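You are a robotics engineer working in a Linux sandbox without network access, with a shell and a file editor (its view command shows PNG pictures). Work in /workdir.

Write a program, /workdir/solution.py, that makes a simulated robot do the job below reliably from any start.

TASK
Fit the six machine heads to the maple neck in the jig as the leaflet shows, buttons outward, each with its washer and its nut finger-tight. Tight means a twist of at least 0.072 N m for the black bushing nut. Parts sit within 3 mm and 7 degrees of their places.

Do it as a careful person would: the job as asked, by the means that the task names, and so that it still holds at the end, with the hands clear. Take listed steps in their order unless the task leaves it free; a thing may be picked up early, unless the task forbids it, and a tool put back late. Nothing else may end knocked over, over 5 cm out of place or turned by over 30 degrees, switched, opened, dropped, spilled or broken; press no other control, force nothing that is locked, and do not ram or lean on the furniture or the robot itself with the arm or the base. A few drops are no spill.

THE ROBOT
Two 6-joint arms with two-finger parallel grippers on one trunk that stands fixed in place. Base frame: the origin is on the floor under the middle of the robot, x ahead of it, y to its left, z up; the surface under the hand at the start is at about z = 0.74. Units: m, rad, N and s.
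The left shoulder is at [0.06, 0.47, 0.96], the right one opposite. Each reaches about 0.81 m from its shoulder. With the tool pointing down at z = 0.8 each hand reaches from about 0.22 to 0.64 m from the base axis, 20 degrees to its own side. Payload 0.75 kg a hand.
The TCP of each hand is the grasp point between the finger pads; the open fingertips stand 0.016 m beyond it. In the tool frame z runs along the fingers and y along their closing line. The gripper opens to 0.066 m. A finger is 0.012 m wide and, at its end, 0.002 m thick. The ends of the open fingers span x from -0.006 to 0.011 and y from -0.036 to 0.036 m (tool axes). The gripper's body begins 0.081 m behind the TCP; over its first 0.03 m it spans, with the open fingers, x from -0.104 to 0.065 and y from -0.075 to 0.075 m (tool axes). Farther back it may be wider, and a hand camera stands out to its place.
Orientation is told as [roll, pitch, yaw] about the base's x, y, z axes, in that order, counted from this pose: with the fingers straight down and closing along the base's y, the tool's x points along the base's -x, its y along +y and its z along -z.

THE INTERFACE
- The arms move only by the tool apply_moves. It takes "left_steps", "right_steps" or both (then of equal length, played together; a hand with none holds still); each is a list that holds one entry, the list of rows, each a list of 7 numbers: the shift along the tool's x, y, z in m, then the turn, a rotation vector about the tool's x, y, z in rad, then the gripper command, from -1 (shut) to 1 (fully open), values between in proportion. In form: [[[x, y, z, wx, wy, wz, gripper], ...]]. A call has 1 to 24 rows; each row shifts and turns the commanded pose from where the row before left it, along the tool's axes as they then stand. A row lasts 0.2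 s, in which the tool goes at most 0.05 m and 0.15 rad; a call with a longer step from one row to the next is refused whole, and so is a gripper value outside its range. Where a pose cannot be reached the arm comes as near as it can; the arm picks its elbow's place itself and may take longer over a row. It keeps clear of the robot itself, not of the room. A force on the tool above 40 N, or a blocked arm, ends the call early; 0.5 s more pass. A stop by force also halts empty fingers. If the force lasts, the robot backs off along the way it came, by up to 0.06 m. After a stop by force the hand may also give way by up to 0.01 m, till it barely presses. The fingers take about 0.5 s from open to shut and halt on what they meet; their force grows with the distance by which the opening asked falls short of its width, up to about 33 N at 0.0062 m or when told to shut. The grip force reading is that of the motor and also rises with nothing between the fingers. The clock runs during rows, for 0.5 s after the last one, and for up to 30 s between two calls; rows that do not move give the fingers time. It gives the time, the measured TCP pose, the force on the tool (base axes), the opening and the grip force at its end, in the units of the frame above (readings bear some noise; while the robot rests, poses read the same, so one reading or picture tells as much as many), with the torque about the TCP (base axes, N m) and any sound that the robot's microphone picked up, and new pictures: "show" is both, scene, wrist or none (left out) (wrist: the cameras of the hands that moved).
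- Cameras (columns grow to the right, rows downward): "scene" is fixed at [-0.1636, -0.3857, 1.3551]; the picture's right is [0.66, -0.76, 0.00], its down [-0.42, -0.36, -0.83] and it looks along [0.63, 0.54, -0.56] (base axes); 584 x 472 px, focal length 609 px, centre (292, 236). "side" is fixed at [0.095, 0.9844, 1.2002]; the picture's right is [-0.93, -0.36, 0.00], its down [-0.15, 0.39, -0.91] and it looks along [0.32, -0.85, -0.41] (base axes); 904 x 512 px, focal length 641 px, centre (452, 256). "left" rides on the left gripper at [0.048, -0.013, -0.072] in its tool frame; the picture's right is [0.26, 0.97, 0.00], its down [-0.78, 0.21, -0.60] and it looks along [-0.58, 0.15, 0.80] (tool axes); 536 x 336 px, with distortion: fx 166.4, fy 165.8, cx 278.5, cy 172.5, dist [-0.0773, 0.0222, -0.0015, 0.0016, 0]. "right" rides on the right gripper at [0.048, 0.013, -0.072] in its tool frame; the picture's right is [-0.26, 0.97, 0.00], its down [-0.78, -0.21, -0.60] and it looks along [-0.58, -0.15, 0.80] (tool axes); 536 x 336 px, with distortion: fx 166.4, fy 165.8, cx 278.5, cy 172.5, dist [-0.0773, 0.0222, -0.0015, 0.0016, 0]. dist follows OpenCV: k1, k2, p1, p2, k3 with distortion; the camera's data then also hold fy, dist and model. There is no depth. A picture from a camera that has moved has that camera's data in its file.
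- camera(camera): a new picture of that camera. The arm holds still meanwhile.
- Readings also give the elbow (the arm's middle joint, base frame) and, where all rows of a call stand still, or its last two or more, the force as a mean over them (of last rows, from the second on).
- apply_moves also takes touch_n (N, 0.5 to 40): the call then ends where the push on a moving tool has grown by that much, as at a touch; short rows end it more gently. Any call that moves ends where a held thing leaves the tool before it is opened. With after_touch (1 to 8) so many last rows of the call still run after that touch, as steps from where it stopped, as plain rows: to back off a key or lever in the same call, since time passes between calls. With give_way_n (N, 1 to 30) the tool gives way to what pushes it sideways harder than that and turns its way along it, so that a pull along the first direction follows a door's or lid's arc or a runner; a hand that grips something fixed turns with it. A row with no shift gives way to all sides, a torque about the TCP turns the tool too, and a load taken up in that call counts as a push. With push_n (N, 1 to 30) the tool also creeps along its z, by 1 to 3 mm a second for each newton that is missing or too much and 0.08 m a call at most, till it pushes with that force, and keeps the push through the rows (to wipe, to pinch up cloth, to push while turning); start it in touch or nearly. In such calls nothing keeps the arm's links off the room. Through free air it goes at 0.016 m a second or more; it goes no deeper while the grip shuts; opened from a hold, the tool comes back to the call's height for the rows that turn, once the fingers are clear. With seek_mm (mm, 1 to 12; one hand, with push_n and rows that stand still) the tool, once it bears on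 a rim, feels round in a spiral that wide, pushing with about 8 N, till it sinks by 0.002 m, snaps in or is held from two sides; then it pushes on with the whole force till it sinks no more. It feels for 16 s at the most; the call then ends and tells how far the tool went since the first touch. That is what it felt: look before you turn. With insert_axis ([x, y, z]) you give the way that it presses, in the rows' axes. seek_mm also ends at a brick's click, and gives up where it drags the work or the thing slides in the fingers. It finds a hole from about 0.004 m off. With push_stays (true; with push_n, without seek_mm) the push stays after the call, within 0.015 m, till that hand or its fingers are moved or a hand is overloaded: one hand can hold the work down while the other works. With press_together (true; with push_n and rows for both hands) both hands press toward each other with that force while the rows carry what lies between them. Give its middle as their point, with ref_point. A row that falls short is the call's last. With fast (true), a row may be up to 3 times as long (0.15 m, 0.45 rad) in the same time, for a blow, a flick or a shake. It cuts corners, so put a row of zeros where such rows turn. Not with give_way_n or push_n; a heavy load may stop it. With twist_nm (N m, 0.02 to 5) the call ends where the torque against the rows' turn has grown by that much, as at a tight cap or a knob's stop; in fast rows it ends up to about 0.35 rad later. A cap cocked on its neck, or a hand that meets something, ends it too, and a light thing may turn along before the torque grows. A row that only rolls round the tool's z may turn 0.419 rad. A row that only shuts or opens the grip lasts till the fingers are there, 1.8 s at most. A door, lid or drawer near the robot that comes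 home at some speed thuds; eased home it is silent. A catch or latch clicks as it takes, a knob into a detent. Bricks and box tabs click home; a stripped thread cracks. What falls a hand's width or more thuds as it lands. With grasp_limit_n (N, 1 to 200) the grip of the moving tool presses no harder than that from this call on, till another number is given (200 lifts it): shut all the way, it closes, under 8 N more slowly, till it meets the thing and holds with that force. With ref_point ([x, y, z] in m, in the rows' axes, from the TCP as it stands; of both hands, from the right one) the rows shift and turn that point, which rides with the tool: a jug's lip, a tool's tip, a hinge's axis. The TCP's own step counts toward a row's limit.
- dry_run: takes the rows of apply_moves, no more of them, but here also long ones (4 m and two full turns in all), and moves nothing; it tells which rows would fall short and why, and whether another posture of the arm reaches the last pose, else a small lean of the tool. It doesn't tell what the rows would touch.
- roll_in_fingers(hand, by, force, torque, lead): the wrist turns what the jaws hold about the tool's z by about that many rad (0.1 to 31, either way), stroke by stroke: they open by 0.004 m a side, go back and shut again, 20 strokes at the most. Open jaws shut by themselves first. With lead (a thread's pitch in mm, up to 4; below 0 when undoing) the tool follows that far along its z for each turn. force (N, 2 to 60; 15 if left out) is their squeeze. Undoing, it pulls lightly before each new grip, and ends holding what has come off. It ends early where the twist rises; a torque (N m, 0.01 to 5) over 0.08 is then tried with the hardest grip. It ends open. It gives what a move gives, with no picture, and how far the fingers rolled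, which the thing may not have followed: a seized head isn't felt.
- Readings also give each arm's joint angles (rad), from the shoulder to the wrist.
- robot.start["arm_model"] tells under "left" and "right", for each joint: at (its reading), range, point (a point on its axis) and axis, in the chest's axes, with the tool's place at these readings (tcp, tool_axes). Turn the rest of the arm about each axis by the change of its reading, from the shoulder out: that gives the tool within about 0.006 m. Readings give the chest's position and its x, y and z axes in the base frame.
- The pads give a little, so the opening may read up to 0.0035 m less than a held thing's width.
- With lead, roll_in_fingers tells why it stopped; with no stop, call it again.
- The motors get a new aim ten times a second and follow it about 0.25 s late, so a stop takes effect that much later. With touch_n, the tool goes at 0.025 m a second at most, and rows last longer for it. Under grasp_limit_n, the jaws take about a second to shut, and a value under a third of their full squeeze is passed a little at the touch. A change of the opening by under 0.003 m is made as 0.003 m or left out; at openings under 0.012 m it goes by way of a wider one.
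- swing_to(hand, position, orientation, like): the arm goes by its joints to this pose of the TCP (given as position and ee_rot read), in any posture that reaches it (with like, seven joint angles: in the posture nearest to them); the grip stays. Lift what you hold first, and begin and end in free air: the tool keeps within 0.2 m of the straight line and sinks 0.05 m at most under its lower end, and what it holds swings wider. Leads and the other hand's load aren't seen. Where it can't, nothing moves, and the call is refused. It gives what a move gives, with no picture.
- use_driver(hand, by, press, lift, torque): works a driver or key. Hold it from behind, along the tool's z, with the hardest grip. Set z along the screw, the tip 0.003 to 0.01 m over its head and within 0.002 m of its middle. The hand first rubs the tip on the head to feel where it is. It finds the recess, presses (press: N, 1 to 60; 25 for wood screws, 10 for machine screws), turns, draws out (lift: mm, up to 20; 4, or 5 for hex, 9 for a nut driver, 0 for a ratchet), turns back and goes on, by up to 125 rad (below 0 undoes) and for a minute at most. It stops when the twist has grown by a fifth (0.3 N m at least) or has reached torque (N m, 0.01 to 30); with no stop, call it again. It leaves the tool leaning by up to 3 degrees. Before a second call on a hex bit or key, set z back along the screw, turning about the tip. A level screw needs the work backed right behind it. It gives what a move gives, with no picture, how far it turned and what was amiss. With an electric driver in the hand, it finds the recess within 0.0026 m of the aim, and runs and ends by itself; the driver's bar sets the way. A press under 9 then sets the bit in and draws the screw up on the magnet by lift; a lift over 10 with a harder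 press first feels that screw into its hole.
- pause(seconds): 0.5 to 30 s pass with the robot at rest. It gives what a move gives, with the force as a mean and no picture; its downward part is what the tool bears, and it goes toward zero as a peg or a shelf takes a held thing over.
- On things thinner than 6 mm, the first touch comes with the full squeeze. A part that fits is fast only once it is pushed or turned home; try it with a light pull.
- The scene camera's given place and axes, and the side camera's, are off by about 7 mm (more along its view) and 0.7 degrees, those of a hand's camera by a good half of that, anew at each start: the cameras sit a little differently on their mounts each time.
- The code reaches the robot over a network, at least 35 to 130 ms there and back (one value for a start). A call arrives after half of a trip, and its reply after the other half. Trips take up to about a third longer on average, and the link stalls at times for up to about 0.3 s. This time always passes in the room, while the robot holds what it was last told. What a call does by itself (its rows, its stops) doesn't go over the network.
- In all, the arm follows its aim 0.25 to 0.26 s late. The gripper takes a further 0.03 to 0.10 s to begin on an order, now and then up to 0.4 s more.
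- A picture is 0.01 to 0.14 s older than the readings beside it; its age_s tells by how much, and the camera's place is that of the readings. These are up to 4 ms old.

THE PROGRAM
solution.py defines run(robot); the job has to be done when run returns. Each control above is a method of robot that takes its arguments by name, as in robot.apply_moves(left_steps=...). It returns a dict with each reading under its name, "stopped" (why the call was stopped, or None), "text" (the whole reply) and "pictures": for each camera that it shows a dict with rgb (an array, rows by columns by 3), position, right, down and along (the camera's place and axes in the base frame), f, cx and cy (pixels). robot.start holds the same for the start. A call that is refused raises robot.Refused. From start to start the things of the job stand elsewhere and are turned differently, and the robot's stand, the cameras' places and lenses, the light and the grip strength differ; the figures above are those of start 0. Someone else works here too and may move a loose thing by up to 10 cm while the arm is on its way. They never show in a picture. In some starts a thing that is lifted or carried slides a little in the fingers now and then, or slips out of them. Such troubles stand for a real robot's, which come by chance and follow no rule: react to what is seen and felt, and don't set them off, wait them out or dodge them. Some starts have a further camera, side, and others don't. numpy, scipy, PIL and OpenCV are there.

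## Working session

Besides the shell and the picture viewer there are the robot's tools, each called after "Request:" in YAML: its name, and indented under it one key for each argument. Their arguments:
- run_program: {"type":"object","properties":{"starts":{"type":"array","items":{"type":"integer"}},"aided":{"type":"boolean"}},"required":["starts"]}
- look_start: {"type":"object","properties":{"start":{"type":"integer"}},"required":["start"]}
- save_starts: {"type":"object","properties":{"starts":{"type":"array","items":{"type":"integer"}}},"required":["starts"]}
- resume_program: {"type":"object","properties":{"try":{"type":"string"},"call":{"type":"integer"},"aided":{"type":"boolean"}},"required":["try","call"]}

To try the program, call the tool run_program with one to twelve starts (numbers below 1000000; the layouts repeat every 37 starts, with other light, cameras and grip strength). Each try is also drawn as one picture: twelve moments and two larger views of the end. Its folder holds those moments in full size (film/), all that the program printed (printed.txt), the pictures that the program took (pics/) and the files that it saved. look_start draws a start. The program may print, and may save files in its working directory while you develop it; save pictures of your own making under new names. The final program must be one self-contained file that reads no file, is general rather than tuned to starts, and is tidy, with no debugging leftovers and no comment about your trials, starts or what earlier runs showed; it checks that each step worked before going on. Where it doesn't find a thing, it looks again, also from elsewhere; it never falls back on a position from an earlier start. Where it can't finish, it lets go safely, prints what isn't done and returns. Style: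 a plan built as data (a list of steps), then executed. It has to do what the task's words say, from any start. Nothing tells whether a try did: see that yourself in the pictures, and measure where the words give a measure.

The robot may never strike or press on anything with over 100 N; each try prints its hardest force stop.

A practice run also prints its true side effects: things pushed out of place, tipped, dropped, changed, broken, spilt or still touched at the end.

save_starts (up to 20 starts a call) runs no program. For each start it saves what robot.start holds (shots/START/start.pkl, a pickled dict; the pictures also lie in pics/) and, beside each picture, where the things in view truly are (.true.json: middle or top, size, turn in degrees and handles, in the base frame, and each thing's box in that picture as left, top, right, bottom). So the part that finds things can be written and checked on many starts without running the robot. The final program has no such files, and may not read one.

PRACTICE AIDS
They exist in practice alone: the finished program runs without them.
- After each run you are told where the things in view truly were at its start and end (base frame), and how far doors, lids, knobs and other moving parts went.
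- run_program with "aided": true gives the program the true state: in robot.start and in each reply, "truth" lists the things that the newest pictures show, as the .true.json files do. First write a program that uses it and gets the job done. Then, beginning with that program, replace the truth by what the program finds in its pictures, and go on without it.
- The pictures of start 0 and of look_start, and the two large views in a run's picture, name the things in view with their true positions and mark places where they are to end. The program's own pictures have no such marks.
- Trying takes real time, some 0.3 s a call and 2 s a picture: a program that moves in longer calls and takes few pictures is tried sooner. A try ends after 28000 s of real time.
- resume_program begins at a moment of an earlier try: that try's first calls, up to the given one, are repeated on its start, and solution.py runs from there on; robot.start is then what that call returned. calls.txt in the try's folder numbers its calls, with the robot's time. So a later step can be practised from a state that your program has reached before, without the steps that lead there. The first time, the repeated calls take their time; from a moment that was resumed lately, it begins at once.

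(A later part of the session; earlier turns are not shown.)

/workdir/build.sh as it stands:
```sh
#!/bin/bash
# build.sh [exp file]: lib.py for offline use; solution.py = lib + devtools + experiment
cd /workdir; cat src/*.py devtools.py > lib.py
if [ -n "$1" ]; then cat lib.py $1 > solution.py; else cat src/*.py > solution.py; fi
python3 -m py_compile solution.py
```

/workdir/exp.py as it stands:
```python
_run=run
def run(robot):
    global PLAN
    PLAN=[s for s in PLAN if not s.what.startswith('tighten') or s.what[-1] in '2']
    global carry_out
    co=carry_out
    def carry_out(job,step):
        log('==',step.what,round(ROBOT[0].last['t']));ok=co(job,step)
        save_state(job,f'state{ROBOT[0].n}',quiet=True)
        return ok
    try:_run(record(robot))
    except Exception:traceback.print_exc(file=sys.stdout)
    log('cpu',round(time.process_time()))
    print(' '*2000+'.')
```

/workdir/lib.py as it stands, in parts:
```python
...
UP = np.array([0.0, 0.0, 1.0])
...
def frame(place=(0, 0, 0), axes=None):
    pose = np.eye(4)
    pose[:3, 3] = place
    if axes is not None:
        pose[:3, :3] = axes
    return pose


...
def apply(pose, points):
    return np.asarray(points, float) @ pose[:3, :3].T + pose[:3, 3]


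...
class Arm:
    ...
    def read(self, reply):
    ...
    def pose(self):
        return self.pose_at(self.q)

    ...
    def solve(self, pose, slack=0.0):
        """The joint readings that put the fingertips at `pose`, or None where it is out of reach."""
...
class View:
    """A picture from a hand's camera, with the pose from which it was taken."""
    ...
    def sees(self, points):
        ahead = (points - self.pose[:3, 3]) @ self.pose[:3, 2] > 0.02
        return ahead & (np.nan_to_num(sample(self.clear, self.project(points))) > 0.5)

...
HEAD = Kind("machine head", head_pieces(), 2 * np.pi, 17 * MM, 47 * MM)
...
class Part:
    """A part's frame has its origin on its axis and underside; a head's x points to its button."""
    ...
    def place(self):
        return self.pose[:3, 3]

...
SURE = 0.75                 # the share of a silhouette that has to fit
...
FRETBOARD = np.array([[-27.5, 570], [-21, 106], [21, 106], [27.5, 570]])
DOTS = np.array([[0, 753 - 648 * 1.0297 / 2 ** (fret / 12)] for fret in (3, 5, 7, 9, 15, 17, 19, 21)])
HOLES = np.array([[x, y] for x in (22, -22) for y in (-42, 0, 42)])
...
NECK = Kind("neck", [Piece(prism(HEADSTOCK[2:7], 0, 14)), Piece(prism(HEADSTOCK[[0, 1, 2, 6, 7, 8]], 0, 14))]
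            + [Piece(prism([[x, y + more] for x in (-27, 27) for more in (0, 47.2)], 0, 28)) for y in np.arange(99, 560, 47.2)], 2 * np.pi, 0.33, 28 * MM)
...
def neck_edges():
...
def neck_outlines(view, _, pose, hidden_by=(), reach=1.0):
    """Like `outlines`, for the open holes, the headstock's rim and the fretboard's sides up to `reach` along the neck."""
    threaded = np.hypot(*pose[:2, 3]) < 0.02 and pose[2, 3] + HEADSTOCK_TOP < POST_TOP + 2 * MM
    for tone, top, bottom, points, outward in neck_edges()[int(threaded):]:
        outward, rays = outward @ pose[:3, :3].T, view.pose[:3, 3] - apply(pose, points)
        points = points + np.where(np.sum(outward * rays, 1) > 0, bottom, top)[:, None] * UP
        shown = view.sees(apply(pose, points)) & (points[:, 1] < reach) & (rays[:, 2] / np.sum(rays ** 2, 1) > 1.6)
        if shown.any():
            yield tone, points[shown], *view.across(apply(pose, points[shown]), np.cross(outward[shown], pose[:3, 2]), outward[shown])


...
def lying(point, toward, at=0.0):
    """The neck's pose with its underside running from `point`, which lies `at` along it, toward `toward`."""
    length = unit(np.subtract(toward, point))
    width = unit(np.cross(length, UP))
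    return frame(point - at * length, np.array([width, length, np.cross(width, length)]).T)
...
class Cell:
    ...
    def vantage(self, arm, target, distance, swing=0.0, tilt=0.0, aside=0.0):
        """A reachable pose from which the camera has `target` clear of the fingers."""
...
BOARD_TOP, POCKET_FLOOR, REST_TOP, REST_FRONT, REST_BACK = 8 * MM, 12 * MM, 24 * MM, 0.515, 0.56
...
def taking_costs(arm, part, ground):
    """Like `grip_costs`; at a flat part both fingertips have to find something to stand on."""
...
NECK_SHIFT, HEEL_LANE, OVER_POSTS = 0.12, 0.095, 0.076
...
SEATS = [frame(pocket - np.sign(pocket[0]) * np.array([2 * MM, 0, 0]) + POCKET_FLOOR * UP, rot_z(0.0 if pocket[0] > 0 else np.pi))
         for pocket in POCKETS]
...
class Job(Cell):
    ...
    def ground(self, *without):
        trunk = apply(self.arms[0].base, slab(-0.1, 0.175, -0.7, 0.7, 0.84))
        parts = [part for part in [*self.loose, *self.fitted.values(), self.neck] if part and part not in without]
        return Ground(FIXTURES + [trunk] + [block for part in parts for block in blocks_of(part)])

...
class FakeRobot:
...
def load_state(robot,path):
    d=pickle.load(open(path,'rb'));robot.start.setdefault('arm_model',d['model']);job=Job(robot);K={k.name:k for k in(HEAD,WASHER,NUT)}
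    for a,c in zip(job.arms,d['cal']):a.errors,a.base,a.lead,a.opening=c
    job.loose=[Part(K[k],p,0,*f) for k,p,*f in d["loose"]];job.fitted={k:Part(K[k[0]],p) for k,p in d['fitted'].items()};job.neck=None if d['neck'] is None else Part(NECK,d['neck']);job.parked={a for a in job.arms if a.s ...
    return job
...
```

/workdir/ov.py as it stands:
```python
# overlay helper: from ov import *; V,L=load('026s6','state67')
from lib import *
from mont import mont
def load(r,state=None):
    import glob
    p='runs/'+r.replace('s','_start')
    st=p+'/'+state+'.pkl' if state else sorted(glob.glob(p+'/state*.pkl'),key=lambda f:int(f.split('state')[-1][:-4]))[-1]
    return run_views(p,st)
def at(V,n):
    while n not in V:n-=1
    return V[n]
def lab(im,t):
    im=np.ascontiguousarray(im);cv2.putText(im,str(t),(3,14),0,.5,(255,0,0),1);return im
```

View /workdir/v/a.png

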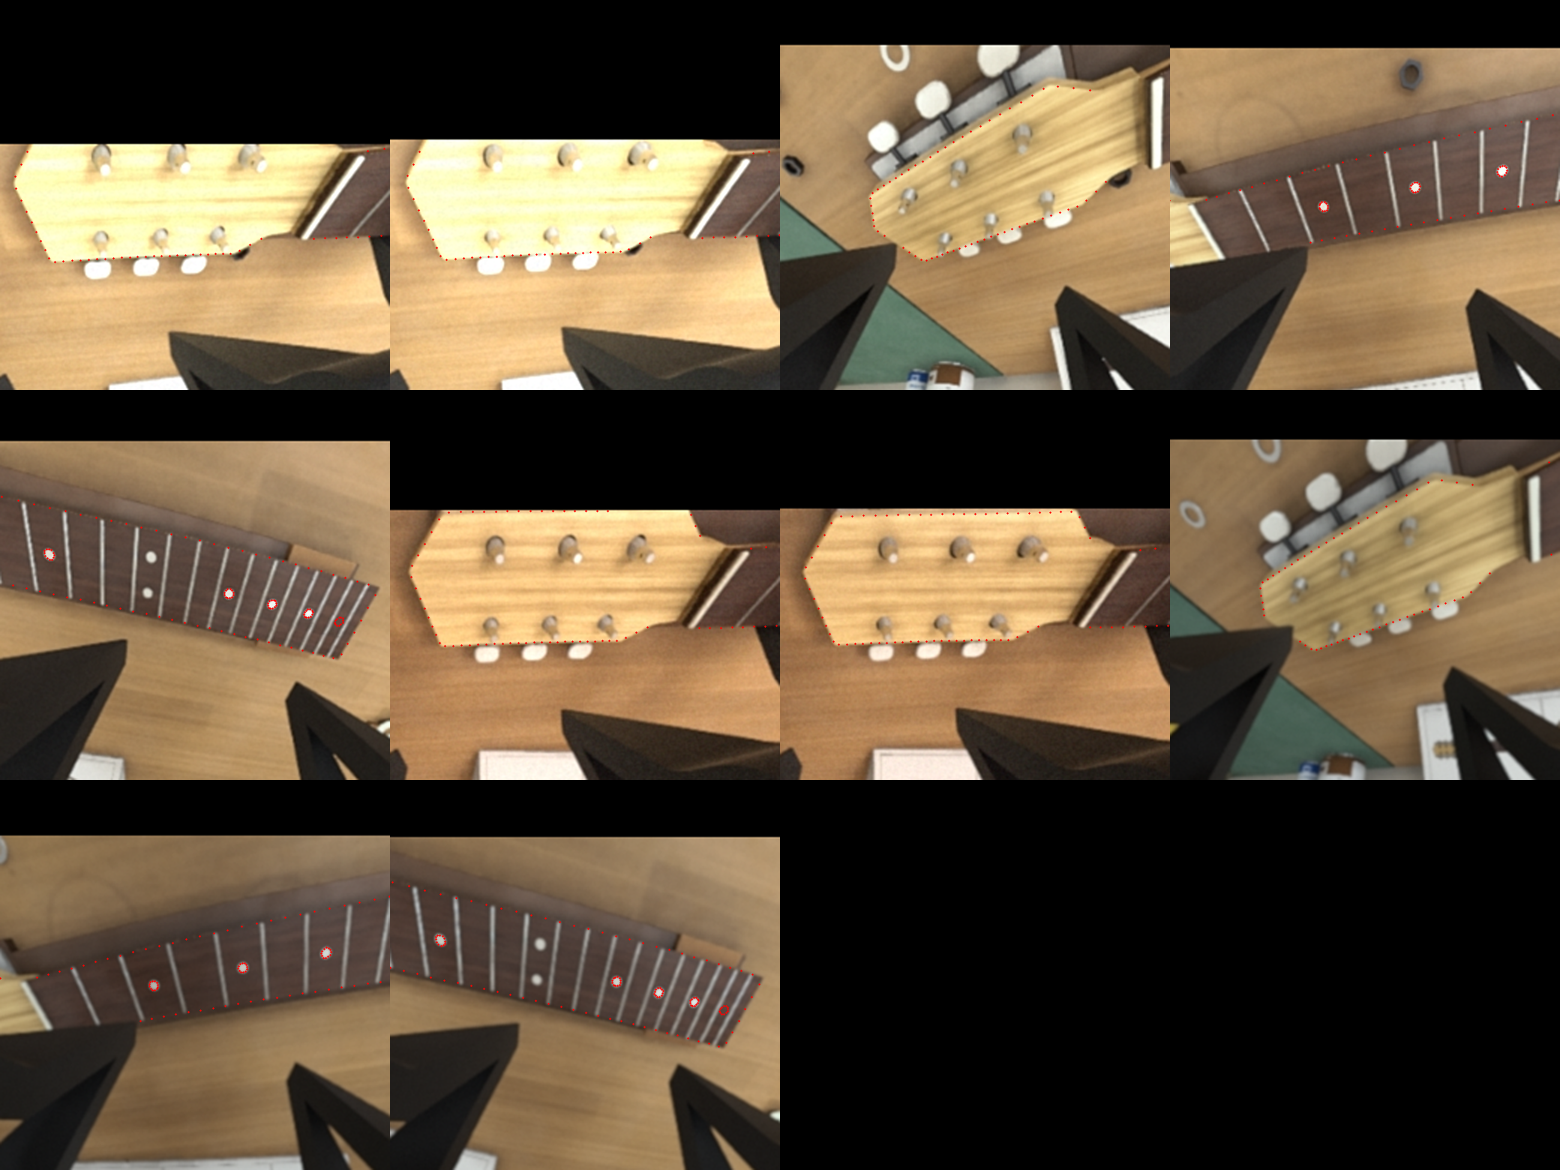

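```bash
cd /workdir && python3 - <<'E'
p='src/d_partsneck.py';s=open(p).read()
s=s.replace("(3, 5, 7, 9, 15, 17, 19, 21)","(3, 5, 7, 9, 15, 17, 19)")
s=s.replace("neck_edges()[int(threaded):]:","neck_edges()[slice(1, 3) if threaded else slice(4)]:")
s=s.replace('''    """Like `outlines`, for the open holes, the headstock's rim and the fretboard's sides up to `reach` along the neck."""''','''    """Like `outlines`, up to `reach` along the neck. On the posts, its holes and the fretboard's sides do not show."""''')
open(p,'w').write(s)
E
./build.sh exp.py; python3 t35.py | grep -v True | cut -c1-330; cat > t36.py <<'E'
from lib import *
for r in '026s1 026s2 026s6 026s7 026s9 026s10 026s12 026s17 026s20 026s25 026s32 026s36'.split():
    S=pickle.load(open(f'v/sv_{r}.pkl','rb'));job=load_state(FakeRobot(S['start']),S['state']);out=[]
    now={p:min(taking_costs(a,p,job.ground(p)).min() for a in job.arms) for p in job.loose}
    job.fitted={(HEAD.name,i):Part(HEAD,SEATS[i]) for i in range(6)}
    for p in job.loose:
        neck=job.neck
        if p.kind is not HEAD:job.neck=Part(NECK,frame(REST_TOP*UP))
        c=min(taking_costs(a,p,job.ground(p,*[q for q in job.loose if q.kind is HEAD and p.kind is not HEAD])).min() for a in job.arms);job.neck=neck
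        if c>1 or now[p]>1 or p.place[0]>-.075:out.append(f"{p.kind.name[-4:]}{np.round(p.place[:2]*1e3).astype(int)} {now[p]:.1f}->{c:.1f};")
    print(r,*out)
E
python3 t36.py
```

```text
026s25 75:1.0->1.00[-0.6, -1.3, 1.1] 75:0.88->0.97[0.3, 0.8, -0.5] 73:0.84->0.94[0.1, 0.1, -0.2] 71:0.78->0.93[0.2, 0.2, -0.2] 69:0.87->0.96[0.0, 0.0, -0.1] 61:0.96->0.99[0.0, 0.1, -0.2] 55:0.98->0.98[0.1, 0.1, -0.2] 48:0.92->0.93[0.0, 0.2, -0.4] 39:0.74->0.72[-0.5, -0.1, 0.6] 27:0.69->0.81[0.0, 0.3, -0.5] 27:0.51->0.78[-0.3, 0.
  align [1.0, -0.1, 24.9, -6.3, -8.0, 5.4] [-0.3, 239.9, 23.4] 0.52 -> [1.3, -0.1, 24.2, -4.1, -0.4, 6.7] [-0.3, 239.9, 23.2] 0.99  ([1.4, 237.4, 37.5], -90.0, 0)
  align [0.8, -0.1, 25.2, -7.2, -7.9, 5.2] [-0.5, 239.8, 23.5] 0.53 -> [1.1, -0.2, 24.4, -4.8, -2.1, 6.5] [-0.4, 239.8, 23.3] 0.99  ([1.4, 237.4, 37.5], -90.0, 0)
  align [0.9, -0.2, 25.3, -7.4, -13.9, 5.0] [-0.3, 239.8, 23.5] 0.52 -> [1.2, -0.2, 24.5, -5.1, -6.4, 6.2] [-0.3, 239.8, 23.3] 0.99  ([1.4, 237.4, 37.5], -90.0, 0)
026s36 73:0.79->0.79[0.7, 0.9, -0.6] 76:0.96->0.96[0.0, 0.1, -0.1] 71:0.93->0.98[0.1, 0.1, -0.1] 69:0.98->0.98[-0.0, 0.0, -0.1] 71:0.98->0.99[-0.0, 0.0, -0.0] 60:0.94->0.99[0.0, -0.0, -0.1] 55:0.95->0.95[0.0, 0.0, -0.0] 47:0.85->0.94[0.0, 0.1, -0.3] 36:0.75->0.84[0.1, 0.1, -0.5] 28:0.73->0.65[0.0, 0.4, -0.5] 25:0.64->0.67[-0.2, 
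  align [0.3, -0.9, 25.8, -7.1, -11.2, 5.9] [-1.1, 239.1, 24.1] 0.49 -> [0.5, -0.9, 25.7, -7.2, -5.0, 6.7] [-1.1, 239.1, 24.0] 0.95  ([-2.3, 246.9, 38.3], -90.0, 0)
  align [0.6, -0.9, 25.7, -6.4, -12.2, 6.3] [-0.9, 239.1, 24.1] 0.49 -> [0.8, -0.9, 25.2, -5.2, -2.8, 7.4] [-1.0, 239.1, 23.9] 0.94  ([-2.3, 246.9, 38.3], -90.0, 0)
  align [0.5, -1.0, 25.9, -6.5, -12.6, 6.9] [-1.1, 239.0, 24.3] 0.48 -> [0.6, -1.0, 26.0, -6.8, -2.4, 7.6] [-1.2, 239.0, 24.3] 0.95  ([-2.3, 246.9, 38.3], -90.0, 0)
026s17 75:1.0->1.00[-0.0, 0.1, -0.2] 75:0.99->0.99[0.0, 0.2, -0.1] 73:0.95->0.97[0.0, 0.1, -0.1] 70:0.93->0.94[-0.0, 0.1, -0.1] 67:0.94->0.94[0.0, 0.0, -0.1] 67:0.92->0.94[0.0, 0.1, -0.1] 61:0.91->0.95[0.1, 0.0, -0.2] 60:0.87->0.92[0.0, 0.1, -0.2] 52:0.84->0.87[0.1, 0.0, -0.2] 45:0.83->0.79[-0.1, 0.1, -1.0] 43:0.82->0.86[-0.1, 0
  align [1.0, -0.9, 25.2, -5.2, -6.9, -15.1] [4.6, 239.1, 24.0] 0.69 -> [1.3, -0.9, 24.2, -2.2, 3.1, -13.7] [4.6, 239.1, 23.7] 0.96  ([3.4, 242.1, 37.7], -91.0, 0)
  align [0.1, -1.0, 24.7, -4.2, -8.1, 4.1] [-0.9, 239.0, 23.7] 0.58 -> [0.4, -1.0, 23.9, -2.0, -0.5, 5.2] [-0.9, 239.0, 23.4] 0.95  ([-2.6, 242.1, 37.7], -90.0, 0)
026s2 73:0.0->0.57[5.1, 0.6, -1.0] 74:0.0->0.71[3.1, 0.6, 1.4] 73:0.0->0.71[1.8, 0.8, -1.6] 74:0.0->0.71[2.4, 1.1, -1.2] 72:0.0->0.79[2.6, 1.0, 0.5] 76:0.0->0.71[4.2, 2.2, 1.5]
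026s1 head[-70 376] 0.0->0.0; nut[-71 140] 0.0->0.1; sher[-178  -18] 2.8->2.8; nut[   5 -140] 0.0->0.0;
026s2 nut[-64 132] 0.1->0.1; nut[-71 192] 0.0->0.0; nut[-64  62] 1.1->inf;
026s6 head[-73 303] 0.0->0.0; nut[-69 154] 0.0->0.1; sher[-180   35] 1.2->1.2; nut[-70  56] 0.2->2.7; sher[-180   71] 2.6->2.6;
026s7 head[-58 653] 0.0->0.0; nut[ -42 -140] 0.1->0.1;
026s9 head[-74 565] 0.0->0.0;
026s10 head[  9 664] 0.1->0.1; nut[-63 339] 0.0->0.0; sher[ -53 -117] 0.0->0.0; sher[-179   10] 2.9->2.9;
026s12 head[-75 258] 0.0->0.0; sher[ -48 -146] 0.0->0.0;
026s17 head[-72 173] 0.0->0.0; sher[ -67 -120] 0.0->0.0;Traceback (most recent call last):
  File "/workdir/t36.py", line 4, in <module>
    now={p:min(taking_costs(a,p,job.ground(p)).min() for a in job.arms) for p in job.loose}
           ~~~^^^^^^^^^^^^^^^^^^^^^^^^^^^^^^^^^^^^^^^^^^^^^^^^^^^^^^^^^
  File "/workdir/t36.py", line 4, in <genexpr>
    now={p:min(taking_costs(a,p,job.ground(p)).min() for a in job.arms) for p in job.loose}
               ~~~~~~~~~~~~^^^^^^^^^^^^^^^^^^^
  File "/workdir/lib.py", line 1144, in taking_costs
    place, costs = foothold(part), grip_costs(arm, part.kind, foothold(part), ground)
                   ~~~~~~~~^^^^^^
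  File "/workdir/lib.py", line 1139, in foothold
    return np.array([RAIL_X + np.sign(x - RAIL_X) * 13.5 * MM if part.leans and part.kind is WASHER else x, y, part.floor])
                     ^^^^^^
NameError: name 'RAIL_X' is not defined
```

```bash
cd /workdir
cat > t37.py <<'E'
from lib import *
P0=pickle.load(open('shots/0/start.pkl','rb'))['pictures']['right']
poses=[lying([.1,.12,OVER_POSTS],[0,.56,.024]),lying([0,.12,OVER_POSTS],[0,.56,.024]),lying([0,0,OVER_POSTS],[0,.56,.024]),frame(REST_TOP*UP)]
pts=np.vstack([e[3]+e[1]*UP for e in neck_edges()[::2]])
jobs=[]
for r in '026s1 026s2 026s7 026s9 026s10 026s25 026s36'.split():
    S=pickle.load(open(f'v/sv_{r}.pkl','rb'));jobs.append(load_state(FakeRobot(S['start']),S['state']))
res=[]
for tgt,dist,swing,aside,op in itertools.product([(.01,0,.075),(0,0,.05),(-.01,.02,.05),(0,.03,.05)],(.17,.19),(-.5,-.2,.1),(.3,0,-.3),(.066,0)):
    R=[];Z=[];Y=[]
    for j in jobs:
        a=j.arms[1];p=j.vantage(a,np.array(tgt),dist,swing,aside=aside);a.q=a.solve(p);a.width=op;v=View(P0,a)
        R.append([(v.sees(apply(q,pts))&((v.pose[2,3]-apply(q,pts)[:,2])/np.sum((v.pose[:3,3]-apply(q,pts))**2,1)>1.6)).mean() for q in poses]);Z.append(p[2,3]);Y.append(p[1,3])
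    R=np.array(R);res.append((R.min(0)@[1,1,3,3],tgt,dist,swing,aside,op,np.round(R.min(0),2).tolist(),np.round(R.mean(0),2).tolist(),round(min(Z),3),round(max(Y),3)))
print(res[0])
for r in sorted(res,key=lambda r:-r[0])[:12]:print(r)
E
python3 t37.py | sed 's/np.float64//g'
```

```text
((4.610294117647059), (0.01, 0, 0.075), 0.17, -0.5, 0.3, 0.066, [0.01, 0.21, 0.68, 0.79], [0.08, 0.51, 0.9, 0.88], (0.144), (-0.052))
((7.073529411764706), (0.01, 0, 0.075), 0.19, -0.5, 0, 0, [0.12, 0.95, 1.0, 1.0], [0.36, 0.99, 1.0, 1.0], (0.162), (-0.013))
((6.830882352941177), (0.01, 0, 0.075), 0.17, -0.5, 0, 0, [0.09, 0.85, 0.97, 0.99], [0.31, 0.95, 1.0, 1.0], (0.146), (-0.011))
((6.8088235294117645), (0.01, 0, 0.075), 0.19, -0.2, -0.3, 0.066, [0.21, 0.6, 1.0, 1.0], [0.62, 0.69, 1.0, 1.0], (0.156), (0.027))
((6.713235294117647), (0.01, 0, 0.075), 0.19, -0.5, -0.3, 0.066, [0.0, 0.71, 1.0, 1.0], [0.47, 0.86, 1.0, 1.0], (0.149), (0.033))
((6.698529411764706), (0.01, 0, 0.075), 0.17, -0.5, -0.3, 0.066, [0.0, 0.7, 1.0, 1.0], [0.42, 0.83, 1.0, 1.0], (0.135), (0.031))
((6.617647058823529), (0.01, 0, 0.075), 0.19, -0.5, -0.3, 0, [0.0, 0.86, 0.92, 1.0], [0.2, 0.95, 0.98, 1.0], (0.149), (0.033))
((6.580882352941177), (0.01, 0, 0.075), 0.19, -0.5, 0, 0.066, [0.12, 0.55, 0.97, 1.0], [0.3, 0.83, 0.99, 1.0], (0.162), (-0.013))
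((6.544117647058823), (0.01, 0, 0.075), 0.17, -0.5, -0.3, 0, [0.0, 0.81, 0.91, 1.0], [0.19, 0.93, 0.98, 1.0], (0.135), (0.031))
((6.455882352941177), (0.01, 0, 0.075), 0.19, 0.1, -0.3, 0.066, [0.22, 0.57, 0.94, 0.95], [0.56, 0.7, 0.99, 0.98], (0.158), (0.021))
((6.426470588235294), (0.01, 0, 0.075), 0.19, -0.2, 0, 0, [0.0, 0.74, 0.94, 0.96], [0.17, 0.93, 0.99, 0.98], (0.164), (-0.012))
((6.397058823529411), (0, 0.03, 0.05), 0.19, -0.5, 0, 0, [0.0, 0.75, 0.88, 1.0], [0.12, 0.91, 0.92, 1.0], (0.134), (0.015))
((6.389705882352941), (0.01, 0, 0.075), 0.17, -0.2, -0.3, 0.066, [0.1, 0.53, 0.96, 0.96], [0.55, 0.65, 0.99, 0.99], (0.141), (0.027))
```

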